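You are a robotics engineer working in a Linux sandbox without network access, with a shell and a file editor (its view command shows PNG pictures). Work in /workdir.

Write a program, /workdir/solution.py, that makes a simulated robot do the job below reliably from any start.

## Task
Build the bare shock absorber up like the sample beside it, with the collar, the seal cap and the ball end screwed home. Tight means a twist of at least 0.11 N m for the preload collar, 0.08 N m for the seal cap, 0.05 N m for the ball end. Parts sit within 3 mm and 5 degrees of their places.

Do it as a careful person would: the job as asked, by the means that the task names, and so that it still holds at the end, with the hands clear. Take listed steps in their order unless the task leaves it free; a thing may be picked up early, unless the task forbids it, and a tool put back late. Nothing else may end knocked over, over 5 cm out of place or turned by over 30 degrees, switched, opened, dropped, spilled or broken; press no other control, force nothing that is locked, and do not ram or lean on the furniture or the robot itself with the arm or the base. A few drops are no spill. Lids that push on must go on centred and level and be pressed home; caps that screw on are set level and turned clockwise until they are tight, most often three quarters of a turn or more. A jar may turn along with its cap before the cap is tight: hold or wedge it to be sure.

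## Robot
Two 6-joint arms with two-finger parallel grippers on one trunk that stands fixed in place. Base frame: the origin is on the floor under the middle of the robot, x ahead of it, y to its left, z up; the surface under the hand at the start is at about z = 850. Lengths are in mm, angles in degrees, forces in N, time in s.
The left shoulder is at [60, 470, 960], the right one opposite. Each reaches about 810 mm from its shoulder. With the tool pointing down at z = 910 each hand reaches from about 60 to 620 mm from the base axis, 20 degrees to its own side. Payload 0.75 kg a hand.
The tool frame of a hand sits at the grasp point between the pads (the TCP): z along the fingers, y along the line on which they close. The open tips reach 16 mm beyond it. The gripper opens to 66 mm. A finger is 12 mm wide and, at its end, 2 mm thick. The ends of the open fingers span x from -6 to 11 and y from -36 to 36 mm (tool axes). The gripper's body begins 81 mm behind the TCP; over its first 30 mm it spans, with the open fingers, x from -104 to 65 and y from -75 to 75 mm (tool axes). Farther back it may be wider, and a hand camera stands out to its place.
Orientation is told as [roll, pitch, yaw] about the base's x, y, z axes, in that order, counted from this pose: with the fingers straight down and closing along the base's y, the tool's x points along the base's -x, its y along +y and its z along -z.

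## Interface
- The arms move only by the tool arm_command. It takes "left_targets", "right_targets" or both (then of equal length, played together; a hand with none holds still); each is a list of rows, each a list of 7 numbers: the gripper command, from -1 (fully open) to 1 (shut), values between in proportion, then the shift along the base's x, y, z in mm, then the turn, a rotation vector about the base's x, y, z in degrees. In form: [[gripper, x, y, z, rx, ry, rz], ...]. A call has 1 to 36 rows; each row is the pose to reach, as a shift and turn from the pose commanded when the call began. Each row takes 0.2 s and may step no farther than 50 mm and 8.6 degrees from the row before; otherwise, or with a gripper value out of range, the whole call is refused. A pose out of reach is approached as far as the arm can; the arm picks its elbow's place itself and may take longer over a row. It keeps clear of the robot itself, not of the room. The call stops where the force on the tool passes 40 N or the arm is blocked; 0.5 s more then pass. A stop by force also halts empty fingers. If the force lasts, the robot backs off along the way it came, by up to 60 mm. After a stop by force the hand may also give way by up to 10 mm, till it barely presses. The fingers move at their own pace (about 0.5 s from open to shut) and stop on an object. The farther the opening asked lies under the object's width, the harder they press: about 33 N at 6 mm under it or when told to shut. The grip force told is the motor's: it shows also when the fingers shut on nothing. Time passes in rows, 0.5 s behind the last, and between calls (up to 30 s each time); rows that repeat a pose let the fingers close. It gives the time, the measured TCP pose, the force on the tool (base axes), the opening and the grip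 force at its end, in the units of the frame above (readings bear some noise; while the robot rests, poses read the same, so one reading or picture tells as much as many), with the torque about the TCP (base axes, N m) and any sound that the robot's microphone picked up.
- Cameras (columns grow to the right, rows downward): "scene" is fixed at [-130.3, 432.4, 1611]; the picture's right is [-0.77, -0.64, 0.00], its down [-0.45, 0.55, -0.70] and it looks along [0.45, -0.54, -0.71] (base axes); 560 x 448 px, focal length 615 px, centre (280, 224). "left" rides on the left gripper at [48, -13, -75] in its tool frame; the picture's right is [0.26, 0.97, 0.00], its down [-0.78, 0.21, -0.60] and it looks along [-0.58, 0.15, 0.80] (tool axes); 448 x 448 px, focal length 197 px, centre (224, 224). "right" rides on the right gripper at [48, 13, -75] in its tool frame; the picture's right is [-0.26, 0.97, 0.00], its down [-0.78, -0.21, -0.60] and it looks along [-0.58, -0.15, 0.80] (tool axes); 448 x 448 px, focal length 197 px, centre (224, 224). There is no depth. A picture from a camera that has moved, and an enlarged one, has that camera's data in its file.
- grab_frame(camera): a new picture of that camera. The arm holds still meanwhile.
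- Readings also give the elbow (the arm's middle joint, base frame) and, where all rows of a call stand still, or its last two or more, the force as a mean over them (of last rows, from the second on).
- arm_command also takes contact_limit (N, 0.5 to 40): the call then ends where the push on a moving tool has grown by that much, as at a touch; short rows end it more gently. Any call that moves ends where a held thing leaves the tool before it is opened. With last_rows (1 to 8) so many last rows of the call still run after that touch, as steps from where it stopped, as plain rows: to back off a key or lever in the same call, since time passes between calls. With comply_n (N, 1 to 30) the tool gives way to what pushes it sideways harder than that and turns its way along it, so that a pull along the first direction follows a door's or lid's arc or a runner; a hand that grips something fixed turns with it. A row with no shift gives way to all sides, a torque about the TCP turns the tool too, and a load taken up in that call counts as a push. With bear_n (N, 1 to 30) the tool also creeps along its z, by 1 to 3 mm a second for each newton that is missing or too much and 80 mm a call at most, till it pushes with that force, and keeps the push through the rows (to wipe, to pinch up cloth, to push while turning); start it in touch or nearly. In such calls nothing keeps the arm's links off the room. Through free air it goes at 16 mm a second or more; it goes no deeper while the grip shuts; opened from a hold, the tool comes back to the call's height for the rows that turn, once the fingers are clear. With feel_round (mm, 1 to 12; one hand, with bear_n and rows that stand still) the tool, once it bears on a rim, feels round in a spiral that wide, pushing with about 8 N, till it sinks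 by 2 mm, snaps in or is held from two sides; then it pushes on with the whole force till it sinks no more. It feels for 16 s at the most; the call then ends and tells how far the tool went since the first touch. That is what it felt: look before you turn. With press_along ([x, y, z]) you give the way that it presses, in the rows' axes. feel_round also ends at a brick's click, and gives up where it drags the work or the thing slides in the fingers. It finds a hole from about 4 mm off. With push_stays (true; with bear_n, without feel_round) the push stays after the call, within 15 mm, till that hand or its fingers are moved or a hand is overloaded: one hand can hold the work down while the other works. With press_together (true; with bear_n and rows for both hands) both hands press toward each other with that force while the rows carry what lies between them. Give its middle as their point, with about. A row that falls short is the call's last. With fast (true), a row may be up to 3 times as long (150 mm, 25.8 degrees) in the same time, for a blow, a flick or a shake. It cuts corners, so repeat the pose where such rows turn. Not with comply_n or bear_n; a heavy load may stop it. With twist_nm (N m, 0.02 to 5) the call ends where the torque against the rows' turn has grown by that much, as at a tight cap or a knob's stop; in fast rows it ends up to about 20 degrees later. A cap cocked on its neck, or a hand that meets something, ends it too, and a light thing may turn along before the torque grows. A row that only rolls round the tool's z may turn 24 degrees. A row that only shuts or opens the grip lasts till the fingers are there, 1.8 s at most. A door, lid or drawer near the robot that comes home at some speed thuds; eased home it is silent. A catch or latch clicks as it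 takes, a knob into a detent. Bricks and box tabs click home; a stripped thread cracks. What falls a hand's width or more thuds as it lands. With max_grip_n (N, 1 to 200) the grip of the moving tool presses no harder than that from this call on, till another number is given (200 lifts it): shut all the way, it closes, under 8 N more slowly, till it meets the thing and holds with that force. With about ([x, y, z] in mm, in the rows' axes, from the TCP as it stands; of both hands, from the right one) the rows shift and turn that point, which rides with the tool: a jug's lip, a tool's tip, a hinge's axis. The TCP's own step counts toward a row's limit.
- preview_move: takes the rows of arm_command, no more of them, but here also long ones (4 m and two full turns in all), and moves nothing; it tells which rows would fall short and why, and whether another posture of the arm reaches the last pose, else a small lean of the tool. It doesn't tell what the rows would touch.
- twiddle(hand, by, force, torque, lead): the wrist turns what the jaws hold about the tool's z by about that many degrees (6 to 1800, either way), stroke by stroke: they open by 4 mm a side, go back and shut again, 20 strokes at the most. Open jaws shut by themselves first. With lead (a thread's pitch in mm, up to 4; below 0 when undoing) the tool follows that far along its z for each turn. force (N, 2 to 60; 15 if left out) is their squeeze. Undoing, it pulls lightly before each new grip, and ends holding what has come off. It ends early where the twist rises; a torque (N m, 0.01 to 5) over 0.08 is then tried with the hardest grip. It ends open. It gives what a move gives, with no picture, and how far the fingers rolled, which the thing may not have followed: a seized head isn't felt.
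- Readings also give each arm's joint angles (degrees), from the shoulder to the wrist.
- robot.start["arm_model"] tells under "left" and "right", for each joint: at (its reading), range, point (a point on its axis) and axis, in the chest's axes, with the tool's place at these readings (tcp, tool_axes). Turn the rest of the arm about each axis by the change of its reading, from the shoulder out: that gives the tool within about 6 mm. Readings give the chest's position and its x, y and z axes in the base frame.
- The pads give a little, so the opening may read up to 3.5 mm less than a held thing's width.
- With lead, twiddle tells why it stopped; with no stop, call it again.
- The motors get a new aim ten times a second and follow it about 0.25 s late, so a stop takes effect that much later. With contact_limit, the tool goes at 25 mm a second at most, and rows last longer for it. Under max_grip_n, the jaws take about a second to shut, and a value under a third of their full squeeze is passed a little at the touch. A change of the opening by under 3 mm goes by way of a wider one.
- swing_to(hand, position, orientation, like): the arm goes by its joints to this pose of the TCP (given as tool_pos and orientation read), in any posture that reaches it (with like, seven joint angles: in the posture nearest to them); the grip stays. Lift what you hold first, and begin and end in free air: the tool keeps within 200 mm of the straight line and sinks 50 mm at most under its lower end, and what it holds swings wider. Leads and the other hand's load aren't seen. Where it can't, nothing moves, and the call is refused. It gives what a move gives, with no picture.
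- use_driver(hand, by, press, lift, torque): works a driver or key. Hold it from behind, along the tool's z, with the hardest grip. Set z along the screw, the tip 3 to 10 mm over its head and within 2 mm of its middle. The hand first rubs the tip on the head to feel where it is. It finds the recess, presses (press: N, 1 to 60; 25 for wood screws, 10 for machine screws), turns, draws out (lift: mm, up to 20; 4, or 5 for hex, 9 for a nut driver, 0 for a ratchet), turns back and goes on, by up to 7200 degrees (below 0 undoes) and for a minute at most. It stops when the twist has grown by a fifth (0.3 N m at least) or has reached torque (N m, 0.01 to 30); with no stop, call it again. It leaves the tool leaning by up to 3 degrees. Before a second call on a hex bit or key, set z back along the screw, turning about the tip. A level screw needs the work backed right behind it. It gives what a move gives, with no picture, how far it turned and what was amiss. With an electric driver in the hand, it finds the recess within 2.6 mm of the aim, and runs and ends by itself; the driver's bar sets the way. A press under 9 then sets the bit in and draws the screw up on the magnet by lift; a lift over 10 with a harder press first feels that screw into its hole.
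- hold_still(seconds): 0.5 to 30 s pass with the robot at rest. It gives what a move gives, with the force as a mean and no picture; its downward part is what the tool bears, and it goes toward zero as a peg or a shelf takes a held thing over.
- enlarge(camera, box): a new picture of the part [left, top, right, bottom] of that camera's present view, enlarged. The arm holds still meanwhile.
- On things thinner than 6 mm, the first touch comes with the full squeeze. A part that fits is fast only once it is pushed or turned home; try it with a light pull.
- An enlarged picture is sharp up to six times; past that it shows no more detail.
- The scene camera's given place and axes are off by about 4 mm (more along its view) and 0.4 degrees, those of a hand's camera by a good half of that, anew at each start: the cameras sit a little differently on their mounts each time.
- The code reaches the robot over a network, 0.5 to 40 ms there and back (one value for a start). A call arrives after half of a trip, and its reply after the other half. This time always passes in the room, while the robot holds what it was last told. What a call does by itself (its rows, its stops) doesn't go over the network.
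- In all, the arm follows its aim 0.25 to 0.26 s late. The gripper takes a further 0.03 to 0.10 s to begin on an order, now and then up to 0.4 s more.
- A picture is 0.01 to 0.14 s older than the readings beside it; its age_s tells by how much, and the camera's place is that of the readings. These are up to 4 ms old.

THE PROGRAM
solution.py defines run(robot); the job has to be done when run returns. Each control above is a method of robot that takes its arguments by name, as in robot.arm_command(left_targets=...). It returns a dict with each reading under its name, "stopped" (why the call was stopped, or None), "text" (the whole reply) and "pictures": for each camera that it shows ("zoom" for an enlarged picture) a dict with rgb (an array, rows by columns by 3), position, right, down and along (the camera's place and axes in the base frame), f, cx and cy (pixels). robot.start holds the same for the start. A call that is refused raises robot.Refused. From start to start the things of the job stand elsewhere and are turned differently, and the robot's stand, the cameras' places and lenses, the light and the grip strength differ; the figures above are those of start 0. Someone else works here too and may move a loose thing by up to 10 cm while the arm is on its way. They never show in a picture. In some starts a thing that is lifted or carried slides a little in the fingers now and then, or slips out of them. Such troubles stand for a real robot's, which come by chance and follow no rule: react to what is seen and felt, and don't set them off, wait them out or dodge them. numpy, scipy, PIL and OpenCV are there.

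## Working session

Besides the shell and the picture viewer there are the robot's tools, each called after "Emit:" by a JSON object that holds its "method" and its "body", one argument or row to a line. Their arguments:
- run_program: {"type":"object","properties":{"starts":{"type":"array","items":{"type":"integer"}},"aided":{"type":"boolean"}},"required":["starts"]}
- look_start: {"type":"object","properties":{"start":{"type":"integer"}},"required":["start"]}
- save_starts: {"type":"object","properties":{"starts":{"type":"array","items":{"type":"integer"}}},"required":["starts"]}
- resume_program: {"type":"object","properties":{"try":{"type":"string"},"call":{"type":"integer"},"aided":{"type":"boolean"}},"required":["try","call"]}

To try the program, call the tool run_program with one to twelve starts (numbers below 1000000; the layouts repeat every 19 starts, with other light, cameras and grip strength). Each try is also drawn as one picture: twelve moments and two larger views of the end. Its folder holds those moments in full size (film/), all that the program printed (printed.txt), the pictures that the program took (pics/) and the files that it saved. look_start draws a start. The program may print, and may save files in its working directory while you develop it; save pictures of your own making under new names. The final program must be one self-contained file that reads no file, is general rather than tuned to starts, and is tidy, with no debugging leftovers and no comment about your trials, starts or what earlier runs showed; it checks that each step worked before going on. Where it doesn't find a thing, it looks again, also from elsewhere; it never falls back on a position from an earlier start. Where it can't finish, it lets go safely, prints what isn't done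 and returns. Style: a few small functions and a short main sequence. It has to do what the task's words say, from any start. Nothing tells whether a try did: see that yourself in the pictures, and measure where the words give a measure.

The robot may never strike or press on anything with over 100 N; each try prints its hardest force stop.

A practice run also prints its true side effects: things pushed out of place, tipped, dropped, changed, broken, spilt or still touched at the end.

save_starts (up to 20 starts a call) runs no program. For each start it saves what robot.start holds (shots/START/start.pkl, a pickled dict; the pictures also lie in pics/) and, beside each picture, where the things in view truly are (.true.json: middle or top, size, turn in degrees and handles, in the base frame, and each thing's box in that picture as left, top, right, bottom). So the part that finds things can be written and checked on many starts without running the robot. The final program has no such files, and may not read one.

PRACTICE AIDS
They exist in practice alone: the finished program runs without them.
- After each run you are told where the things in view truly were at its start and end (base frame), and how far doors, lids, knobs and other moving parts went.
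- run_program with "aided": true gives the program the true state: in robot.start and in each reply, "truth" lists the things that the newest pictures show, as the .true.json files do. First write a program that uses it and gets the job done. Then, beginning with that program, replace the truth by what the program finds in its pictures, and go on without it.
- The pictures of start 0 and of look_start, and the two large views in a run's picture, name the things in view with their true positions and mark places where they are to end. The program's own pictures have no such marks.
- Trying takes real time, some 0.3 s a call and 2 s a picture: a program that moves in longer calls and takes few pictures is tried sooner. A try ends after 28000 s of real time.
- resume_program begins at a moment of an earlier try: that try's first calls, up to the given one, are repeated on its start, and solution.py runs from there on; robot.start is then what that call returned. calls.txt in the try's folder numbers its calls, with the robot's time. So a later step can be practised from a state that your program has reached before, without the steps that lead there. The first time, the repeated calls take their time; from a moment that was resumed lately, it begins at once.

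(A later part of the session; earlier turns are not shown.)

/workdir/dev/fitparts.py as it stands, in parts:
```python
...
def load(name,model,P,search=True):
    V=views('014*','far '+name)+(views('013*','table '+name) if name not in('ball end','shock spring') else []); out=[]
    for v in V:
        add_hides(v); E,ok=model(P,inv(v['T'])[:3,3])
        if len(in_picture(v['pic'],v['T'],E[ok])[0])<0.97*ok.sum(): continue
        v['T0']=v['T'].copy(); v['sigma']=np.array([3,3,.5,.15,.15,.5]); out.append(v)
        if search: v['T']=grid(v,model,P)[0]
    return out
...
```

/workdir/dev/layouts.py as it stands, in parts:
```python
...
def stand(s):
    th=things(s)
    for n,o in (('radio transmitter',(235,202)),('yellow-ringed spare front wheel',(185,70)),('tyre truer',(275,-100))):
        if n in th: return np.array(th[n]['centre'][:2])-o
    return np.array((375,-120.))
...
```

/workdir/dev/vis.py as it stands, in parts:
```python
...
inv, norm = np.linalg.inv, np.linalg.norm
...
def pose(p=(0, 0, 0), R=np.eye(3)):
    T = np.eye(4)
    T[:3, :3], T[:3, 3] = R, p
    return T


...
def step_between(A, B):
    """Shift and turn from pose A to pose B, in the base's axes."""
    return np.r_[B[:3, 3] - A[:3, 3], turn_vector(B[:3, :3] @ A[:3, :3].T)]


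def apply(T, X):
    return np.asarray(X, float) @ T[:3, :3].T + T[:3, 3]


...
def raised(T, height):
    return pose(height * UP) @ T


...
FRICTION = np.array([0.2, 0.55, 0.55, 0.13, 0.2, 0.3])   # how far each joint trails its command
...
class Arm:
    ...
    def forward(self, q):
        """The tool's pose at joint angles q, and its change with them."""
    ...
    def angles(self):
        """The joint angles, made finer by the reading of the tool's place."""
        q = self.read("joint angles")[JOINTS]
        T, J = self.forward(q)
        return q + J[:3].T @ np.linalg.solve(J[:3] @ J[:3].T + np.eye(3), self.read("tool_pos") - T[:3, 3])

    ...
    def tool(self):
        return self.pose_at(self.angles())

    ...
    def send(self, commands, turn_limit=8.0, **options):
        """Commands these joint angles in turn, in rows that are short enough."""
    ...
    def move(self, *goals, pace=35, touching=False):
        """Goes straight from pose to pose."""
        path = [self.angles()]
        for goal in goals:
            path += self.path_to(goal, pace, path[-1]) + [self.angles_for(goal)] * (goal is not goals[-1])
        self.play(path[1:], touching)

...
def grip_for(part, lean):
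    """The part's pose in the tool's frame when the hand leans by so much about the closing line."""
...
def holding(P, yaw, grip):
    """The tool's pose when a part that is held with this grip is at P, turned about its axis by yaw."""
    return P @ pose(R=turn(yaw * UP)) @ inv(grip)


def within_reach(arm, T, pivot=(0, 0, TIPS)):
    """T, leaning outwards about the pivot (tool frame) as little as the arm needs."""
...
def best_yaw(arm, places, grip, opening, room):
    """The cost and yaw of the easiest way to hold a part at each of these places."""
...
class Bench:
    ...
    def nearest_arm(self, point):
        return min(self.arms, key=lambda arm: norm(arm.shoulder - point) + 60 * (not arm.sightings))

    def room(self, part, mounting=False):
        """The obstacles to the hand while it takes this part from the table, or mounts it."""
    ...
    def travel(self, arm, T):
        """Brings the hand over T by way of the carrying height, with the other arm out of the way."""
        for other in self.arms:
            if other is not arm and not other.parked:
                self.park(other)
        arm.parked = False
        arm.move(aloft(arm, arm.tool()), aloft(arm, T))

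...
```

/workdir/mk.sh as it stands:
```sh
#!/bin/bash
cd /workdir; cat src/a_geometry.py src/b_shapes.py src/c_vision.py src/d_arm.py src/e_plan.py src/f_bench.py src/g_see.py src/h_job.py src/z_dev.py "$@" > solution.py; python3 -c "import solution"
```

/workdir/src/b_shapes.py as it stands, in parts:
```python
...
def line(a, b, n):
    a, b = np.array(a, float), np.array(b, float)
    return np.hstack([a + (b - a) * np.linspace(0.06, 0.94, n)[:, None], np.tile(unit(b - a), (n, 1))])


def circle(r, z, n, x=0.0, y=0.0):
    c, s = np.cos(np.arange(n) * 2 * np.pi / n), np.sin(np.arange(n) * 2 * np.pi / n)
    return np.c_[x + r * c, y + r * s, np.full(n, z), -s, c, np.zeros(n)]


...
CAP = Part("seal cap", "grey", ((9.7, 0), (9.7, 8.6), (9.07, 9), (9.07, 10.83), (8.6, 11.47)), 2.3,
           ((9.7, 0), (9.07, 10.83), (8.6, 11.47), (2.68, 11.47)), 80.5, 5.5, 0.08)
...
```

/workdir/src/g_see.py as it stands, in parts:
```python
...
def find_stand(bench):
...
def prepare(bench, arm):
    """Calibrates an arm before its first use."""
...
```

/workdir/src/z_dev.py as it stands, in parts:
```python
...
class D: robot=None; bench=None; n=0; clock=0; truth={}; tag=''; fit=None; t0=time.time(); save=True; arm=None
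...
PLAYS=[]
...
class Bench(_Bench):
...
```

```bash
cd /workdir; cat > dev/settles.py <<'E'
import pickle,sys,glob,numpy as np
np.set_printoptions(precision=2,suppress=True,linewidth=220,floatmode='fixed',sign=' ')
for d in sorted(glob.glob('../runs/'+sys.argv[1])):
    P=pickle.load(open(d+'/plays.pkl','rb'))
    print(d,len(P))
    ids=sorted({p['settle'] for p in P if p['settle']})
    print(' iters',[sum(p['settle']==i for p in P) for i in ids])
    if len(sys.argv)>2:
      for i in ids:
        S=[p for p in P if p['settle']==i]
        if len(S)>=int(sys.argv[2]):
            print(' settle',i)
            for p in S:
                print('  n',p['n'],'want-before',p['want']-p['before'],'got-want',p['q']-p['want'],'cmd-q',p['cmd']-p['q'])
E
cd dev; python3 settles.py '017*'; python3 settles.py '017_start96' 5
```

```text
../runs/017_start100 116
 iters [10, 3, 3, 10, 10, 10, 3, 1, 10, 10, 2, 3]
../runs/017_start129 130
 iters [6, 8, 3, 8, 4, 1, 2, 2, 10, 3, 2, 9, 9, 1, 2, 4]
../runs/017_start96 131
 iters [3, 4, 9, 2, 4, 5, 10, 10, 6, 3, 5, 7, 1, 3, 3, 3]
../runs/017_start96 131
 iters [3, 4, 9, 2, 4, 5, 10, 10, 6, 3, 5, 7, 1, 3, 3, 3]
 settle 3
  n 1 want-before [ 0.22  0.40  0.47 -0.22 -0.55  0.38] got-want [-0.25 -0.03  0.07 -0.09 -0.21  0.02] cmd-q [ 0.27  0.05 -0.45  0.03 -0.10  0.45]
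  n 1 want-before [ 0.00  0.00  0.00  0.61  0.15 -0.25] got-want [ 0.05  0.16 -0.01 -0.29  0.07  0.05] cmd-q [ 0.22 -0.11 -0.44  0.49  0.02 -0.17]
  n 1 want-before [ 0.00  0.00 -0.22  0.18  0.25 -0.06] got-want [-0.03  0.10 -0.25  0.50  0.06 -0.34] cmd-q [ 0.25 -0.21 -1.23 -0.01  0.03  0.17]
  n 1 want-before [ 0.00  0.00  0.00 -0.47  0.30  0.23] got-want [ 0.00 -0.02 -0.28  0.13  0.11 -0.13] cmd-q [ 0.25 -0.19 -0.94 -0.14 -0.02  0.55]
  n 1 want-before [ 0.00  0.00  0.41 -0.12 -0.30  0.02] got-want [ 0.03 -0.01 -0.12  0.14  0.00 -0.02] cmd-q [ 0.21 -0.18 -0.26 -0.28 -0.31  0.57]
  n 1 want-before [ 0.00  0.00  0.00 -0.21  0.18  0.11] got-want [ 0.01  0.03  0.30 -0.18 -0.09 -0.01] cmd-q [ 0.20 -0.20 -0.55 -0.09  0.19  0.58]
  n 1 want-before [ 0.00  0.00 -0.20  0.17 -0.06 -0.08] got-want [ 0.08  0.03 -0.24  0.02  0.02 -0.12] cmd-q [ 0.12 -0.23 -1.12 -0.03 -0.24  0.10]
  n 1 want-before [ 0.00  0.00  0.20 -0.19  0.04  0.08] got-want [ 0.03 -0.01  0.59 -0.10 -0.18  0.02] cmd-q [ 0.09 -0.22 -0.84 -0.17  0.34  0.56]
  n 1 want-before [ 0.00  0.00 -0.57  0.04  0.15 -0.01] got-want [-0.00  0.12 -0.32 -0.14  0.44  0.21] cmd-q [ 0.09 -0.34 -1.04  0.13 -0.10  0.36]
 settle 6
  n 1 want-before [-0.09  0.09  0.83 -0.11 -1.26 -0.09] got-want [ 0.05 -0.04  0.10  0.04 -0.30 -0.01] cmd-q [-0.15 -0.26 -0.24 -0.23 -0.11 -0.16]
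  n 1 want-before [ 0.00  0.00  0.00 -0.15  0.20 -0.03] got-want [-0.05  0.04  0.21  0.04 -0.21  0.03] cmd-q [-0.10 -0.29 -0.45 -0.26  0.19 -0.20]
  n 1 want-before [ 0.00  0.00 -0.31  0.07  0.31 -0.09] got-want [-0.01 -0.02 -0.01 -0.08  0.39  0.09] cmd-q [-0.09 -0.27 -1.23  0.08 -0.20 -0.29]
  n 1 want-before [ 0.00  0.00  0.00  0.10 -0.39  0.09] got-want [ 0.02 -0.01 -0.04  0.01 -0.13  0.01] cmd-q [-0.12 -0.26 -1.19  0.07 -0.07  0.30]
  n 1 want-before [ 0.00  0.00  0.00 -0.05  0.18 -0.04] got-want [-0.01  0.05 -0.04  0.05  0.03  0.04] cmd-q [-0.11 -0.31 -1.15 -0.24  0.16 -0.33]
 settle 7
  n 1 want-before [-0.11  0.48  0.37 -0.08 -0.74  0.28] got-want [ 0.11  0.00  0.29 -0.21 -0.27 -0.18] cmd-q [ 0.04 -0.02 -0.43  0.11 -0.14  0.64]
  n 1 want-before [ 0.00  0.00 -0.30 -0.01  0.28  0.03] got-want [ 0.01  0.04  0.24  0.01 -0.17  0.07] cmd-q [ 0.03 -0.06 -1.48  0.10  0.17  0.56]
  n 1 want-before [ 0.00  0.00 -0.30 -0.03  0.25  0.03] got-want [-0.01  0.04 -0.08  0.03 -0.06 -0.03] cmd-q [ 0.04 -0.10 -1.40 -0.13  0.22  0.67]
  n 1 want-before [ 0.00  0.00  0.00 -0.02  0.17  0.02] got-want [ 0.02 -0.00 -0.06 -0.27 -0.11  0.48] cmd-q [ 0.01 -0.10 -1.35  0.14  0.33  0.19]
  n 1 want-before [ 0.00  0.00  0.00  0.22  0.20 -0.08] got-want [-0.01  0.01 -0.05  0.18  0.13  0.08] cmd-q [ 0.02 -0.11 -1.29 -0.04  0.20 -0.00]
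  n 1 want-before [ 0.00  0.00  0.00 -0.17 -0.04  0.07] got-want [ 0.01  0.21 -0.28 -0.12  0.14  0.33] cmd-q [ 0.01 -0.32 -1.02 -0.00 -0.20  0.26]
  n 1 want-before [ 0.00  0.00  0.00  0.07  0.24 -0.01] got-want [-0.01  0.01 -0.04 -0.08 -0.20  0.11] cmd-q [ 0.02 -0.33 -0.98  0.22  0.40  0.15]
  n 1 want-before [ 0.00  0.00  0.00  0.10  0.26 -0.02] got-want [-0.02 -0.00 -0.01 -0.10  0.34  0.02] cmd-q [ 0.03 -0.33 -0.97  0.32  0.06 -0.03]
  n 1 want-before [ 0.00  0.00  0.00  0.14 -0.33 -0.08] got-want [-0.00 -0.00 -0.01 -0.04  0.32  0.08] cmd-q [ 0.04 -0.32 -0.97  0.36 -0.32 -0.11]
  n 1 want-before [ 0.00  0.00  0.00  0.04 -0.31 -0.04] got-want [-0.02  0.02 -0.02  0.35 -0.41 -0.16] cmd-q [ 0.05 -0.34 -0.95  0.01  0.08  0.05]
 settle 8
  n 1 want-before [-0.05  0.52 -0.04 -0.06 -0.15  0.51] got-want [ 0.04 -0.07  0.01 -0.35 -0.05  0.59] cmd-q [ 0.10  0.19 -1.50  0.18  0.08  0.27]
  n 1 want-before [ 0.00  0.00  0.00  0.27  0.05 -0.12] got-want [ 0.03 -0.03  0.02  0.14 -0.13  0.12] cmd-q [ 0.06  0.22 -1.51  0.04  0.56  0.14]
  n 1 want-before [ 0.00  0.00  0.00 -0.21  0.11  0.07] got-want [-0.04  0.20 -0.04  0.20  0.12 -0.07] cmd-q [ 0.10  0.02 -1.47 -0.28  0.44  0.81]
  n 1 want-before [ 0.00  0.00  0.00 -0.12 -0.11  0.06] got-want [ 0.00  0.19 -0.10 -0.19  0.15  0.34] cmd-q [ 0.10 -0.17 -1.37 -0.09  0.01  0.48]
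  n 1 want-before [ 0.00  0.00 -0.31  0.23  0.44 -0.16] got-want [ 0.02  0.00 -0.22  0.18  0.21  0.06] cmd-q [ 0.08 -0.17 -1.29 -0.20  0.20  0.16]
  n 1 want-before [ 0.00  0.00  0.22 -0.23 -0.21  0.12] got-want [ 0.01  0.02  0.05 -0.57 -0.12  0.58] cmd-q [ 0.07 -0.19 -0.46  0.29  0.12  0.18]
  n 1 want-before [ 0.00  0.00  0.00  0.55  0.04 -0.23] got-want [ 0.01  0.05 -0.01  0.05  0.18  0.23] cmd-q [ 0.06 -0.24 -0.46  0.24  0.22 -0.08]
  n 1 want-before [ 0.00  0.00  0.00 -0.08 -0.18  0.06] got-want [-0.04  0.01  0.01  0.16  0.19 -0.06] cmd-q [ 0.10 -0.24 -0.47 -0.13 -0.18  0.58]
  n 1 want-before [ 0.00  0.00 -0.16 -0.06  0.03  0.02] got-want [ 0.00  0.34 -0.68  0.06  0.32  0.18] cmd-q [ 0.10 -0.58 -0.83 -0.20 -0.10  0.40]
  n 1 want-before [ 0.00  0.00  0.19 -0.02  0.35 -0.04] got-want [ 0.02  0.00  0.01 -0.28 -0.05  0.04] cmd-q [ 0.09 -0.58 -0.43  0.08  0.27 -0.06]
 settle 9
  n 1 want-before [-0.12 -0.61  1.44  0.08 -1.24 -0.14] got-want [ 0.09  0.02  0.42  0.31 -0.22 -0.06] cmd-q [-0.17 -1.57 -0.26 -0.14 -0.15 -0.26]
  n 1 want-before [-0.09 -0.02 -0.42 -0.31  0.22  0.06] got-want [ 0.12 -0.30  0.39 -0.17 -0.22 -0.06] cmd-q [-0.30 -1.27 -1.34  0.04  0.25  0.34]
  n 1 want-before [ 0.00  0.00  0.00 -0.06 -0.26  0.01] got-want [-0.03 -0.01 -0.21  0.05 -0.14 -0.01] cmd-q [-0.26 -1.26 -1.13 -0.18 -0.00  0.34]
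  n 1 want-before [ 0.00  0.00  0.26  0.02  0.08 -0.00] got-want [ 0.03 -0.03  0.11 -0.20  0.21  0.10] cmd-q [-0.29 -1.23 -0.35  0.02  0.04  0.24]
  n 1 want-before [ 0.00  0.00  0.00  0.15 -0.34 -0.01] got-want [-0.01 -0.02  0.03 -0.16  0.32  0.01] cmd-q [-0.28 -1.21 -0.38  0.23 -0.47  0.23]
  n 1 want-before [ 0.00  0.00  0.00  0.17 -0.36 -0.01] got-want [-0.06  0.01 -0.00  0.21  0.05  0.01] cmd-q [-0.23 -1.22 -0.38  0.03 -0.52  0.22]
 settle 11
  n 1 want-before [-0.22  0.51  0.20  0.01 -0.74  0.18] got-want [ 0.20 -0.14  0.60  0.08 -0.59 -0.18] cmd-q [-0.21  0.10 -0.80  0.07  0.28  0.48]
  n 1 want-before [ 0.00  0.00 -0.41 -0.49  0.30  0.23] got-want [ 0.01  0.05  0.15  0.19  0.05 -0.23] cmd-q [-0.22  0.05 -1.45 -0.26  0.23  0.71]
  n 1 want-before [ 0.00  0.00 -0.22 -0.22  0.06  0.10] got-want [-0.10  0.25 -0.22  0.02  0.20 -0.10] cmd-q [-0.12 -0.20 -1.23 -0.28  0.08  0.81]
  n 1 want-before [ 0.00  0.00  0.00  0.17  0.10 -0.06] got-want [ 0.03  0.11 -0.33  0.25  0.38 -0.24] cmd-q [-0.15 -0.31 -0.90 -0.27 -0.10  0.45]
  n 1 want-before [ 0.00  0.00  0.00 -0.33  0.11  0.15] got-want [-0.03 -0.02  0.02  0.12 -0.09 -0.15] cmd-q [-0.12 -0.28 -0.92 -0.40  0.36  0.96]
 settle 12
  n 1 want-before [-0.23  0.14  0.53  0.15 -0.78  0.11] got-want [ 0.25  0.06 -0.01 -0.14 -0.06 -0.01] cmd-q [-0.34 -0.16 -0.34  0.21 -0.10  0.26]
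  n 1 want-before [ 0.00  0.00  0.00 -0.35  0.11  0.13] got-want [-0.01  0.07  0.05  0.05 -0.08 -0.03] cmd-q [-0.34 -0.23 -0.39 -0.10  0.31  0.29]
  n 1 want-before [ 0.00  0.00 -0.19 -0.02  0.28 -0.03] got-want [-0.04  0.19 -0.73 -0.20  0.51  0.03] cmd-q [-0.30 -0.42 -0.71  0.10 -0.20 -0.34]
  n 1 want-before [-0.20 -0.33  0.87  0.66 -0.76 -0.09] got-want [ 0.01  0.31 -0.53  0.14  0.20 -0.11] cmd-q [-0.36 -1.51  0.20  0.02 -0.39 -0.23]
  n 1 want-before [ 0.00  0.00  0.00 -0.12  0.56 -0.02] got-want [-0.02 -0.37  0.70 -0.09 -0.38  0.02] cmd-q [-0.34 -1.14 -0.50 -0.00  0.39 -0.37]
  n 1 want-before [ 0.00  0.00  0.00  0.06 -0.62  0.06] got-want [-0.01  0.01  0.00 -0.06  0.31  0.04] cmd-q [-0.32 -1.15 -0.50  0.23 -0.33  0.19]
  n 1 want-before [ 0.00  0.00  0.00  0.09 -0.32  0.01] got-want [ 0.02 -0.01 -0.01 -0.08  0.02  0.09] cmd-q [-0.35 -1.14 -0.49  0.30 -0.35  0.10]
```

```bash
cd /workdir/dev; cat > settles2.py <<'E'
import pickle,sys,glob,numpy as np
import matplotlib
E
python3 settles2.py 2>&1 | tail -1; cat > settles2.py <<'E'
import pickle,sys,glob,numpy as np,cv2
np.set_printoptions(precision=2,suppress=True,linewidth=220,floatmode='fixed',sign=' ')
dirs=sorted(glob.glob('../runs/'+sys.argv[1]))
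im=np.full((300*len(dirs),300*6,3),255,np.uint8)
for r,d in enumerate(dirs):
    P=pickle.load(open(d+'/plays.pkl','rb'))
    for j in range(6):
        cv2.line(im,(j*300,r*300+150),(j*300+299,r*300+150),(200,200,200)); cv2.line(im,(j*300+150,r*300),(j*300+150,r*300+299),(200,200,200)); cv2.rectangle(im,(j*300,r*300),(j*300+299,r*300+299),(0,0,0))
        for i in sorted({p['settle'] for p in P if p['settle']}):
            S=[p for p in P if p['settle']==i]
            lag=np.array([p['cmd'][j]-p['q'][j] for p in S]); mid=(lag.max()+lag.min())/2 if j in(1,2) else 0
            for p in S:
                x=np.clip(p['cmd'][j]-p['before'][j]-mid,-1.45,1.45); y=np.clip(p['q'][j]-p['before'][j],-1.45,1.45)
                cv2.circle(im,(int(j*300+150+100*x),int(r*300+150-100*y)),2,(200,0,0),-1)
cv2.imwrite('v.png',im)
E
python3 settles2.py '017*'
```

```text
ModuleNotFoundError: No module named 'matplotlib'
```

View /workdir/dev/v.png

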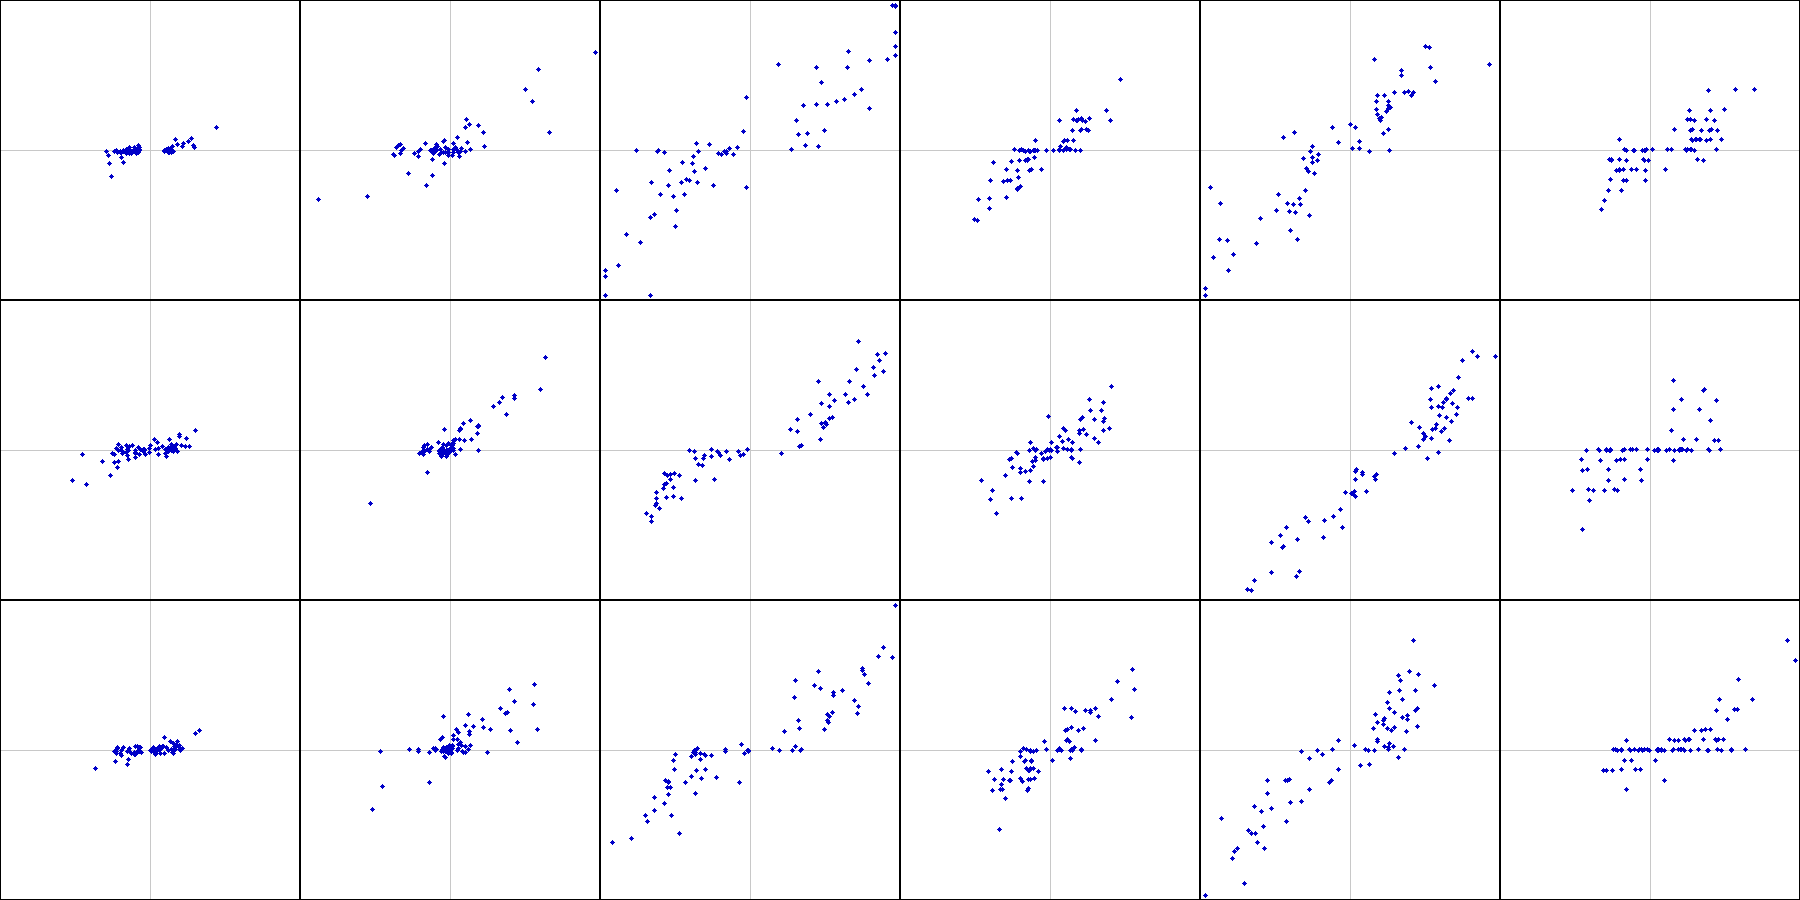

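```bash
cd /workdir; cat > src/exp3.py <<'E'
def play2(self,path,F,keep):
    before, commands = self.angles(), []
    lag = np.clip(self.command - self.sag - before, -F, F)*keep
    for a, b in zip([before, *path], path):
        lag = np.where(abs(b - a) > 0.02, np.sign(b - a) * F, lag)
        commands.append(b + self.sag + lag)
    self.send(commands)
    lag = self.command - self.sag - self.angles()
    self.sag = self.sag + lag - np.clip(lag, -F, F)
def settle2(self,goal,lever,variant,within=.55,hw=1.2):
    trace=[]
    for k in range(25):
        miss = apply(goal, lever) - apply(self.tool(), lever); trace.append(miss)
        if k < 3 and (norm(miss) > 3.5 or norm(step_between(self.tool(), goal)[3:]) > 1.5):
            self.move(goal); continue
        lift=abs(miss[2])>hw
        if not lift and norm(miss[:2])<within: break
        q=self.angles(); T,J=self.forward(q+self.calibration[:6])
        J[:3] += np.radians(np.cross(J[3:].T, T[:3, :3] @ lever)).T
        dq=np.zeros(6)
        if lift: dq[2:5]=np.linalg.solve(J[:3,2:5],miss)
        else:
            dq[3:5]=np.linalg.solve(J[:2,3:5],miss[:2]); dq[abs(dq)*norm(J[:2],axis=0)<.6*within]=0
        if variant==0: play2(self,[q+dq],FRICTION,1)
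        elif variant==1: play2(self,[q+dq],np.array([.2,.55,.55,.08,.1,.4]),np.array([.5,.5,.5,1,1,.5]))
        elif variant==2:
            if lift: play2(self,[q+dq],FRICTION,np.array([.5,.5,.5,1,1,.5]))
            else: self.send([self.command+dq])
        elif variant==3:
            if lift: play2(self,[q+dq],FRICTION,np.array([.5,.5,.5,1,1,.5]))
            else:
                c=self.command+dq; w=(dq!=0)*1.0
                self.send([c+.6*w,c-.5*w,c+.35*w,c-.25*w,c+.12*w,c])
    PLAYS.append(dict(variant=variant,trace=np.array(trace),settle=0))
def _run(robot):
    D.save=False
    bench=Bench(robot); find_stand(bench); arm=bench.nearest_arm(bench.stand[:3,3]); prepare(bench,arm); rng=np.random.default_rng(0)
    for k in range(12):
        grip=grip_for(CAP,(0,-16,8,-8)[k%4]); z=(150,60)[k//2%2]
        P=raised(bench.stand@pose([-70*(z<100),0,0]),z); cost,yaw=best_yaw(arm,[P],grip,30,bench.room(CAP))
        if cost==np.inf: continue
        at=lambda dz:within_reach(arm,holding(raised(P,dz),yaw,grip),grip[:3,3])
        arm.opening=30
        bench.travel(arm,at(0))
        for v in rng.permutation(4):
            arm.move(pose([*rng.normal(size=2)*3,0])@at(15)); arm.move(at(5),pace=12); settle2(arm,at(0),grip[:3,3],v)
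E
./mk.sh src/exp3.py
```

```text
(no output)
```

Emit:
{"method": "run_program", "body": {
  "starts": [96,100,129],
  "aided": true
}}

```text
start 96: the program ran to its end; ended at 491 s after 409 calls; force stops 0; side effects: none; picture: runs/018_start96/film.png
truly, at the start (base frame, mm): bump stop middle [261.0, -11.0, 855.0], turned 86.0 degrees; spacer ring middle [408.0, 206.0, 854.0], turned -52.0 degrees; shock spring middle [387.0, 80.0, 882.0], turned -138.0 degrees; spring cup middle [405.0, 414.0, 856.0], turned 103.0 degrees; preload collar middle [446.0, 13.0, 854.0], turned 142.0 degrees; seal cap middle [267.0, 276.0, 856.0], turned -91.0 degrees; ball end middle [311.0, 53.0, 864.0], turned -110.0 degrees; steering wheel middle [516.0, 306.0, 1002.0], turned to 0.0 degrees (shut 0.0, open 35.0); steering trim knob middle [557.0, 318.0, 1043.0], turned to -0.0 degrees (shut -90.0, open 90.0); transmitter power switch middle [557.0, 367.0, 1042.0], slid to 0.0 (shut 0.0, open 8.0); truing lever middle [576.0, 53.0, 1005.0], turned to -0.0 degrees (shut 0.0, open 28.0); yellow-ringed spare front wheel middle [510.0, 200.0, 867.0], turned -90.0 degrees; radio transmitter middle [560.0, 332.0, 966.0], turned -90.0 degrees; truer switch middle [544.0, 104.0, 890.0], slid to 0.0 (shut 0.0, open 12.0); truer arbor middle [583.0, 30.0, 920.0], turned to -0.0 degrees (shut 0.0, open 360.0); sanding block middle [540.0, -165.0, 865.0], turned 0.0 degrees
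truly, at the end (base frame, mm): bump stop middle [261.0, -11.0, 855.0], turned 86.0 degrees; spacer ring middle [408.0, 206.0, 854.0], turned -52.0 degrees; shock spring middle [387.0, 80.0, 882.0], turned -138.0 degrees; spring cup middle [405.0, 414.0, 856.0], turned 103.0 degrees; preload collar middle [446.0, 13.0, 854.0], turned 142.0 degrees; seal cap middle [267.0, 276.0, 856.0], turned -91.0 degrees; ball end middle [311.0, 53.0, 864.0], turned -110.0 degrees; yellow-ringed spare front wheel middle [510.0, 200.0, 867.0], turned -90.0 degrees; truer switch middle [544.0, 104.0, 890.0], slid to 0.0 (shut 0.0, open 12.0); steering wheel middle [516.0, 306.0, 1002.0], turned to 0.0 degrees (shut 0.0, open 35.0); truing lever middle [576.0, 53.0, 1005.0], turned to -0.0 degrees (shut 0.0, open 28.0); truer arbor middle [583.0, 30.0, 920.0], turned to -0.0 degrees (shut 0.0, open 360.0); radio transmitter middle [560.0, 332.0, 966.0], turned -90.0 degrees; tyre truer middle [600.0, 30.0, 910.0], turned -90.0 degrees; steering trim knob middle [557.0, 318.0, 1043.0], turned to -0.0 degrees (shut -90.0, open 90.0); transmitter power switch middle [557.0, 367.0, 1042.0], slid to 0.0 (shut 0.0, open 8.0)
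truly, parts that move: steering wheel turns from 0 (shut) to 35 (open) degrees: 0 at the start, 0 to 0 on the way, 0 at the end; steering trim knob turns from -90 (shut) to 90 (open) degrees: -0 at the start, -0 to -0 on the way, -0 at the end; transmitter power switch slides from 0 (shut) to 8 (open) mm: 0 at the start, 0 to 0 on the way, 0 at the end; truing lever turns from 0 (shut) to 28 (open) degrees: -0 at the start, -0 to -0 on the way, -0 at the end; truer switch slides from 0 (shut) to 12 (open) mm: 0 at the start, 0 to 0 on the way, 0 at the end; truer arbor turns from 0 (shut) to 360 (open) degrees: -0 at the start, -0 to -0 on the way, -0 at the end

start 100: the program ran to its end; ended at 400 s after 334 calls; force stops 0; side effects: none; picture: runs/018_start100/film.png
truly, at the start (base frame, mm): bump stop middle [370.0, 137.0, 855.0], turned 58.0 degrees; spacer ring middle [515.0, 176.0, 854.0], turned -62.0 degrees; shock spring middle [461.0, -78.0, 882.0], turned -45.0 degrees; spring cup middle [358.0, 342.0, 856.0], turned 78.0 degrees; preload collar middle [553.0, 18.0, 854.0], turned 127.0 degrees; seal cap middle [505.0, 222.0, 856.0], turned -178.0 degrees; ball end middle [349.0, 15.0, 864.0], turned -39.0 degrees; steering wheel middle [616.0, 206.0, 1002.0], turned to 0.0 degrees (shut 0.0, open 35.0); steering trim knob middle [657.0, 218.0, 1043.0], turned to -0.0 degrees (shut -90.0, open 90.0); transmitter power switch middle [657.0, 267.0, 1042.0], slid to 0.0 (shut 0.0, open 8.0); yellow-ringed spare front wheel middle [610.0, 100.0, 867.0], turned -90.0 degrees; truing lever middle [675.0, -47.0, 1005.0], turned to -0.0 degrees (shut 0.0, open 28.0); radio transmitter middle [660.0, 232.0, 966.0], turned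 -90.0 degrees
truly, at the end (base frame, mm): bump stop middle [370.0, 137.0, 855.0], turned 58.0 degrees; spacer ring middle [515.0, 176.0, 854.0], turned -62.0 degrees; shock spring middle [461.0, -78.0, 882.0], turned -45.0 degrees; spring cup middle [358.0, 342.0, 856.0], turned 78.0 degrees; preload collar middle [553.0, 18.0, 854.0], turned 127.0 degrees; seal cap middle [505.0, 222.0, 856.0], turned -178.0 degrees; ball end middle [349.0, 15.0, 864.0], turned -39.0 degrees; yellow-ringed spare front wheel middle [610.0, 100.0, 867.0], turned -90.0 degrees; truer switch middle [644.0, 4.0, 890.0], slid to 0.0 (shut 0.0, open 12.0); steering wheel middle [616.0, 206.0, 1002.0], turned to 0.0 degrees (shut 0.0, open 35.0); truing lever middle [675.0, -47.0, 1005.0], turned to -0.0 degrees (shut 0.0, open 28.0); truer arbor middle [683.0, -70.0, 920.0], turned to -0.0 degrees (shut 0.0, open 360.0); radio transmitter middle [660.0, 232.0, 966.0], turned -90.0 degrees; tyre truer middle [700.0, -70.0, 910.0], turned -90.0 degrees; steering trim knob middle [657.0, 218.0, 1043.0], turned to -0.0 degrees (shut -90.0, open 90.0); transmitter power switch middle [657.0, 267.0, 1042.0], slid to 0.0 (shut 0.0, open 8.0)
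truly, parts that move: steering wheel turns from 0 (shut) to 35 (open) degrees: 0 at the start, 0 to 0 on the way, 0 at the end; steering trim knob turns from -90 (shut) to 90 (open) degrees: -0 at the start, -0 to -0 on the way, -0 at the end; transmitter power switch slides from 0 (shut) to 8 (open) mm: 0 at the start, 0 to 0 on the way, 0 at the end; truing lever turns from 0 (shut) to 28 (open) degrees: -0 at the start, -0 to -0 on the way, -0 at the end; truer switch slides from 0 (shut) to 12 (open) mm: 0 at the start, 0 to 0 on the way, 0 at the end; truer arbor turns from 0 (shut) to 360 (open) degrees: -0 at the start, -0 to -0 on the way, -0 at the end; throttle trigger turns from 0 (shut) to 24 (open) degrees: -0 at the start, -0 to -0 on the way, -0 at the end

start 129: the program ran to its end; ended at 481 s after 387 calls; force stops 0; side effects: none; picture: runs/018_start129/film.png
truly, at the start (base frame, mm): bump stop middle [298.0, -103.0, 855.0], turned 63.0 degrees; spacer ring middle [251.0, -198.0, 854.0], turned 88.0 degrees; shock spring middle [397.0, -178.0, 882.0], turned -12.0 degrees; spring cup middle [390.0, -250.0, 856.0], turned 83.0 degrees; preload collar middle [385.0, -333.0, 854.0], turned 157.0 degrees; seal cap middle [327.0, -352.0, 856.0], turned 68.0 degrees; ball end middle [252.0, -325.0, 864.0], turned -86.0 degrees; truing lever middle [575.0, -347.0, 1005.0], turned to -0.0 degrees (shut 0.0, open 28.0); pack C connector middle [506.0, 339.0, 879.0], turned to -0.0 degrees (shut 0.0, open 40.0); steering wheel middle [515.0, -94.0, 1002.0], turned to 0.0 degrees (shut 0.0, open 35.0); battery pack middle [507.0, 353.0, 869.0], turned -90.0 degrees; steering trim knob middle [557.0, -82.0, 1043.0],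 turned to -0.0 degrees (shut -90.0, open 90.0); hex driver middle [439.0, 717.0, 859.0], turned 1.0 degrees; truer switch middle [544.0, -296.0, 890.0], slid to 0.0 (shut 0.0, open 12.0); pliers handle middle [239.0, 742.0, 858.0], turned to 0.0 degrees (shut 0.0, open 32.0); truer arbor middle [583.0, -370.0, 920.0], turned to -0.0 degrees (shut 0.0, open 360.0)
truly, at the end (base frame, mm): bump stop middle [298.0, -103.0, 855.0], turned 63.0 degrees; spacer ring middle [251.0, -198.0, 854.0], turned 88.0 degrees; shock spring middle [397.0, -178.0, 882.0], turned -12.0 degrees; spring cup middle [390.0, -250.0, 856.0], turned 83.0 degrees; preload collar middle [385.0, -333.0, 854.0], turned 157.0 degrees; seal cap middle [327.0, -352.0, 856.0], turned 68.0 degrees; ball end middle [252.0, -325.0, 864.0], turned -86.0 degrees; yellow-ringed spare front wheel middle [510.0, -200.0, 867.0], turned -90.0 degrees; truer switch middle [544.0, -296.0, 890.0], slid to 0.0 (shut 0.0, open 12.0); steering wheel middle [515.0, -94.0, 1002.0], turned to 0.0 degrees (shut 0.0, open 35.0); truer arbor middle [583.0, -370.0, 920.0], turned to -0.0 degrees (shut 0.0, open 360.0); radio transmitter middle [560.0, -68.0, 966.0], turned -90.0 degrees; tyre truer middle [600.0, -370.0, 910.0], turned -90.0 degrees; steering trim knob middle [557.0, -82.0, 1043.0], turned to -0.0 degrees (shut -90.0, open 90.0); throttle trigger middle [560.0, -41.0, 951.0], turned to -0.0 degrees (shut 0.0, open 24.0); pack C connector middle [506.0, 339.0, 879.0], turned to -0.0 degrees (shut 0.0, open 40.0)
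truly, parts that move: truing lever turns from 0 (shut) to 28 (open) degrees: -0 at the start, -0 to -0 on the way, -0 at the end; pack C connector turns from 0 (shut) to 40 (open) degrees: -0 at the start, -0 to -0 on the way, -0 at the end; steering wheel turns from 0 (shut) to 35 (open) degrees: 0 at the start, 0 to 0 on the way, 0 at the end; steering trim knob turns from -90 (shut) to 90 (open) degrees: -0 at the start, -0 to -0 on the way, -0 at the end; truer switch slides from 0 (shut) to 12 (open) mm: 0 at the start, 0 to 0 on the way, 0 at the end; pliers handle turns from 0 (shut) to 32 (open) degrees: 0 at the start, 0 to 0 on the way, 0 at the end; truer arbor turns from 0 (shut) to 360 (open) degrees: -0 at the start, -0 to -0 on the way, -0 at the end; transmitter power switch slides from 0 (shut) to 8 (open) mm: 0 at the start, 0 to 0 on the way, 0 at the end
```

```bash
cd /workdir/dev; cat > settles3.py <<'E'
import pickle,sys,glob,numpy as np
for d in sorted(glob.glob('../runs/'+sys.argv[1])):
    P=[p for p in pickle.load(open(d+'/plays.pkl','rb')) if 'variant' in p]
    for v in range(4):
        n=[len(p['trace'])-1 for p in P if p['variant']==v]; print(d,v,n,np.mean(n).round(1))
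E
python3 settles3.py '018*'
```

```text
../runs/018_start100 0 [21, 17, 1, 24, 7, 4, 10, 6, 3] 10.3
../runs/018_start100 1 [7, 5, 3, 3, 2, 2, 7, 5, 2] 4.0
../runs/018_start100 2 [2, 2, 2, 4, 5, 9, 3, 9, 4] 4.4
../runs/018_start100 3 [2, 5, 14, 24, 2, 9, 7, 4, 3] 7.8
../runs/018_start129 0 [24, 6, 2, 5, 4, 2, 1, 4, 4, 11, 3, 2] 5.7
../runs/018_start129 1 [5, 1, 3, 3, 1, 2, 6, 6, 5, 2, 5, 1] 3.3
../runs/018_start129 2 [1, 4, 3, 2, 13, 6, 24, 14, 2, 3, 9, 3] 7.0
../runs/018_start129 3 [7, 3, 5, 7, 3, 2, 5, 1, 9, 5, 7, 1] 4.6
../runs/018_start96 0 [1, 24, 10, 4, 5, 5, 3, 7, 11, 7, 16, 5] 8.2
../runs/018_start96 1 [4, 1, 5, 1, 3, 13, 3, 5, 5, 6, 4, 1] 4.2
../runs/018_start96 2 [3, 3, 2, 2, 1, 13, 4, 3, 1, 3, 4, 5] 3.7
../runs/018_start96 3 [17, 8, 3, 7, 6, 16, 1, 1, 8, 8, 15, 5] 7.9
```

```bash
cd /workdir/dev; cat screws.py; python3 screws.py '016_start102' | cut -c1-900; grep -A60 "SCREW seal" ../runs/016_start96/log.txt | tail -0; awk '/SCREW seal/,/INSPECT/' ../runs/016_start96/log.txt | tail -32 | cut -c1-170
```

```text
import sys,glob,re
for f in sum((sorted(glob.glob(f'/workdir/runs/{p}/log.txt')) for p in sys.argv[1:]),[]):
    out=None; print('==',f.split('/')[-2])
    for l in open(f):
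        if 'SCREW' in l: out=[l.split('SCREW')[1].split('call')[0].strip()]; t0=float(l.split()[0]); last=None; tw=[]
        elif out is None: continue
        elif 'STROKES' in l: out.append(l.split('STROKES')[1].strip())
        elif 'turned' in l:
            m=re.search(r'turned (\d+) tw (\S+) med (\S+) lag6 (\S+).* w (\S+) g (\S+) (\S+) \[',l)
            yaw=float(m[7]) if m and m[7]!='None' else 0
            d='' if last is None else '/%d'%((last-yaw+180)%360-180); last=yaw
            tw.append('%02d%s'%(round(float(m[2])*100),d))
        elif re.search(r'open 0 ',l): tw.append('|')
        elif 'GAP' in l or 'TROUBLE' in l:
            v=[int(t.split('/')[0]) for t in tw if t!='|']
            print(*out,'%.0fs'%(float(l.split()[0])-t0),'n',len(v),'strokes',tw.count('|'),'first',v[:6],'range',sorted(v[:-6])[:2],sorted(v[:-6])[-3:],'\n     ',' '.join(tw[-16:]),'  ',l.strip()[7:60]); out=None
== 016_start102
preload collar right [  0.    48.27 -61.73] 152s n 52 strokes 11 first [13, 13, 14, 10, 11, 11] range [7, 7] [14, 14, 14] 
      13/22 | 10/21 10/22 13/22 12/22 07/22 | 11/22 10/22 15/22 25/20 32/9 | 20/0 37/0    AP preload collar -0.2 true [375.0, -120.0, 889.0] ya
seal cap right [   0.    203.27 -106.73] 147s n 56 strokes 6 first [7, 10, 9, 12, 15, 10] range [6, 6] [15, 15, 18] 
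      08/22 07/22 11/22 06/21 11/23 11/22 18/21 15/6 19/11 10/0 | 20/0 22/0 | 14/0 23/0    AP seal cap 0.4 true [375.0, -120.0, 936.0] yaw -103.
ball end right [   0.    203.27 -106.73] 166s n 72 strokes 7 first [6, 7, 6, 11, 8, 10] range [5, 5] [12, 14, 15] 
      08/22 08/21 09/21 09/22 10/21 12/11 07/22 09/22 07/21 15/22 17/21 07/21 | 18/10 | 18/1    AP ball end 0.4 true [375.0, -120.0, 988.0] yaw -26.0
 411.2    turned 1100 tw 0.13 med 0.09 lag6 0.1 l tips [-0.14 -0.57 81.14] tilt 1.0 F [ 1. -5.  2.] w 18.1 g 19.3 -157.0 [325.0, 130.0, 936.0] 0
 412.2    turned 1122 tw 0.13 med 0.09 lag6 0.1 l tips [-0.04  1.59 80.58] tilt 0.6 F [ 1. -2.  2.] w 17.8 g 18.7 -159.0 [325.0, 130.0, 936.0] 0
 413.6    turned 1144 tw 0.11 med 0.09 lag6 0.1 l tips [ 2.21  4.9  80.63] tilt 0.3 F [ 2. -1.  4.] w 16.6 g 21.7 -159.0 [325.0, 130.0, 936.0] 0
 414.5    turned 1166 tw 0.17 med 0.09 lag6 0.2 l tips [ 5.07  5.22 80.67] tilt 0.8 F [ 3. -2.  2.] w 15.2 g 17.9 -166.0 [325.0, 130.0, 936.0] 0
 415.6   open 28 l tips [-0.11  5.12 80.32] tilt 0.2 F [-0.  2.  2.] w 28.1 g 0.0
 425.0   settled [-0.57  0.47 -0.28]
 426.4   open 0 l tips [-0.09 -1.2  83.15] tilt 0.4 F [2. 1. 4.] w 17.8 g 20.1
 428.2    turned 1188 tw 0.11 med 0.09 lag6 0.0 l tips [-0.82 -3.42 82.52] tilt 0.8 F [ 3. -6.  5.] w 17.8 g 19.2 -166.0 [325.0, 130.0, 936.0] 0
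 429.6    turned 1210 tw 0.15 med 0.09 lag6 0.3 l tips [-4.1  -6.1  82.66] tilt 1.1 F [ 0. -3.  2.] w 15.5 g 23.2 -166.0 [325.0, 130.0, 936.0] 0
 430.8   open 28 l tips [-5.   -0.65 79.64] tilt 0.8 F [-0.  0.  1.] w 28.5 g 0.1
 441.1   settled [ 1.    0.53 -0.5 ]
 442.2   open 0 l tips [-0.49 -0.36 83.19] tilt 0.3 F [ 1. -3.  0.] w 17.8 g 19.9
 444.1    turned 1232 tw 0.16 med 0.10 lag6 0.2 l tips [-0.85 -3.41 83.15] tilt 1.1 F [ 2. -5.  3.] w 17.8 g 19.4 -166.0 [325.0, 130.0, 936.0] 0
 445.5    turned 1254 tw 0.08 med 0.09 lag6 0.1 l tips [-3.65 -6.18 83.29] tilt 1.3 F [ 3. -9.  6.] w 15.5 g 19.5 -166.0 [325.0, 130.0, 936.0] 0
 447.0   open 28 l tips [-4.44 -5.4  83.4 ] tilt 1.1 F [-1.  3. -1.] w 28.9 g 0.0
 450.9   settled [0.39 0.25 0.46]
 452.2   open 0 l tips [-0.26 -0.56 82.21] tilt 0.4 F [-4.  2.  1.] w 17.8 g 19.6
 454.1    turned 1276 tw 0.15 med 0.10 lag6 0.1 l tips [-1.08 -3.66 82.25] tilt 0.9 F [ 1. -4.  5.] w 17.8 g 18.9 -166.0 [325.0, 130.0, 936.0] 0
 455.5    turned 1298 tw 0.05 med 0.09 lag6 0.0 l tips [-3.89 -6.02 81.9 ] tilt 1.1 F [ 0. -5.  4.] w 15.5 g 19.8 -166.0 [325.0, 130.0, 936.0] 0
 457.1   open 28 l tips [-4.68 -5.53 82.21] tilt 0.9 F [-2.  2. -1.] w 28.5 g 0.0
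 460.0   settled [-0.02 -0.11  0.51]
 461.3   open 0 l tips [-0.52  0.11 81.98] tilt 0.3 F [ 5. -7.  0.] w 17.8 g 19.3
 463.2    turned 1320 tw 0.12 med 0.10 lag6 0.2 l tips [-0.04  0.92 80.95] tilt 0.5 F [-2.  0.  4.] w 18.1 g 20.1 -166.0 [325.0, 130.0, 936.0] 0
 464.1    turned 1342 tw 0.20 med 0.10 lag6 0.0 l tips [ 0.4   1.   80.46] tilt 0.4 F [-1. -0.  3.] w 18.1 g 20.8 -166.0 [325.0, 130.0, 936.0] 0
 465.0    turned 1364 tw 0.30 med 0.10 lag6 0.3 l tips [ 1.53  1.4  80.08] tilt 0.3 F [ 2. -3.  4.] w 18.1 g 20.6 -166.0 [325.0, 130.0, 936.0] 0
 466.1   open 28 l tips [ 1.03  2.47 78.6 ] tilt 0.3 F [ 1. -0.  3.] w 28.1 g 0.0
 472.1   settled [-0.52  0.46 -0.57]
 473.2   open 0 l tips [-0.24 -0.88 83.34] tilt 0.5 F [-1.  1. -2.] w 17.8 g 19.9
 475.0    turned 1370 tw 0.21 med 0.10 lag6 0.0 l tips [-0.1  -1.08 82.83] tilt 0.7 F [ 1. -3.  6.] w 17.8 g 20.7 -166.0 [325.0, 130.0, 936.0] 0
 476.0    turned 1376 tw 0.24 med 0.10 lag6 0.3 l tips [-0.19 -1.86 82.61] tilt 0.9 F [ 2. -4.  8.] w 18.1 g 20.7 -166.0 [325.0, 130.0, 936.0] 0
 477.5   open 28 l tips [-0.59 -1.37 82.83] tilt 0.7 F [-2.  3. -0.] w 28.1 g 0.1
 477.5 INSPECT seal cap
```

```bash
cd /workdir; cat dev/ed.py; cat dev/test_held.py; cat mkvis.sh; grep -c . runs/016_start102/log.txt; grep -E "TAKE|PUT|SCREW|GAP|TROUBLE|END|GRASP" runs/016_start102/log.txt | cut -c1-130
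```

```text
def sub(f,*pairs):
    s=open('/workdir/src/'+f).read()
    for a,b in zip(pairs[::2],pairs[1::2]):
        assert s.count(a)==1,(f,a,s.count(a)); s=s.replace(a,b)
    open('/workdir/src/'+f,'w').write(s)
from fit3 import *; from sheet import sheet
ims=[]
for part in PARTS:
    print(part.name)
    for v in first_held(sys.argv[1],part.name):
        add_hides(v); shape=placed(part.shape,v['spin']); out=[]
        for doubt in ((1, 0.7, 0.4, 0.2, 0.6, part.spin_doubt / 4), (3, 1, 3, 1.5, 6, part.spin_doubt / 4)):
            share,T,H=locate(v['pic'],shape,v['guesses'],doubt); out+=['%.2f'%share,untwist(inv(v['guesses'][0])@T)]
            if doubt[0]==1 and part in (BALL,BUMP,SPRING):
                im=(255*(v['pic']['rgb']/255)**.6).astype(np.uint8)
                for a,b in in_picture(v['pic'],T,shape(inv(T)[:3,3]))[1]: im[int(b):int(b)+2,int(a):int(a)+2]=(255,0,0)
                ims.append(im)
        print('  ',v['name'],*out)
sheet(ims,4,path='/workdir/dev/v.png',size=(380,380))
cd /workdir; cat src/a_geometry.py src/b_shapes.py src/c_vision.py src/d_arm.py src/e_plan.py src/f_bench.py src/g_see.py src/h_job.py > dev/vis.py
621
  49.6 TAKE preload collar call 26
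  49.6 GRASP preload collar right yaw 160 lean -8 direct True
  81.6 PUT ON preload collar call 47
 104.5 GAP preload collar 2.6 true [375.0, -120.0, 892.0] yaw 73.0 tilt 0 age 0
 104.5 SCREW preload collar call 64
 256.4 GAP preload collar -0.2 true [375.0, -120.0, 889.0] yaw 73.0 tilt 0 age 0
 256.4 TAKE spacer ring call 203
 256.4 GRASP spacer ring right yaw 30 lean -24 direct True
 278.8 PUT ON spacer ring call 220
 302.8 GAP spacer ring -0.6 true [375.0, -120.0, 897.0] yaw -63.0 tilt 0 age 0
 302.8 TAKE seal cap call 240
 302.8 GRASP seal cap right yaw -160 lean -0 direct True
 334.0 PUT ON seal cap call 260
 359.8 GAP seal cap 3.3 true [375.0, -120.0, 939.0] yaw -102.0 tilt 0 age 0
 359.8 SCREW seal cap call 279
 506.9 GAP seal cap 0.4 true [375.0, -120.0, 936.0] yaw -103.0 tilt 0 age 0
 506.9 TAKE bump stop call 405
 506.9 GRASP bump stop right yaw -180 lean 8 direct True
 530.5 PUT ON bump stop call 418
 557.1 GAP bump stop 0.2 true [375.0, -120.0, 947.0] yaw 95.0 tilt 0 age 0
 557.1 TAKE shock spring call 438
 557.1 GRASP shock spring right yaw 160 lean -0 direct True
 579.3 PUT ON shock spring call 450
 605.5 GAP shock spring 0.4 true [375.0, -120.0, 934.0] yaw 165.0 tilt 0 age 0
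 605.5 TAKE spring cup call 469
 605.5 GRASP spring cup left yaw -50 lean -0 direct False
 645.7 PUT DOWN spring cup
 657.0 TAKE spring cup call 499
 657.0 GRASP spring cup right yaw 110 lean -0 direct True
 683.6 PUT ON spring cup call 515
 710.6 GAP spring cup -0.7 true [375.0, -120.0, 968.0] yaw -51.0 tilt 0 age 0
 710.6 TAKE ball end call 540
 710.6 GRASP ball end right yaw 140 lean 16 direct True
 729.5 PUT ON ball end call 552
 756.4 GAP ball end 3.5 true [375.0, -120.0, 991.0] yaw 69.0 tilt 0 age 0
 756.4 SCREW ball end call 576
 922.0 GAP ball end 0.4 true [375.0, -120.0, 988.0] yaw -26.0 tilt 0 age 0
 929.3 END ['preload collar', 'spacer ring', 'seal cap', 'bump stop', 'shock spring', 'spring cup', 'ball end'] real 1329
```

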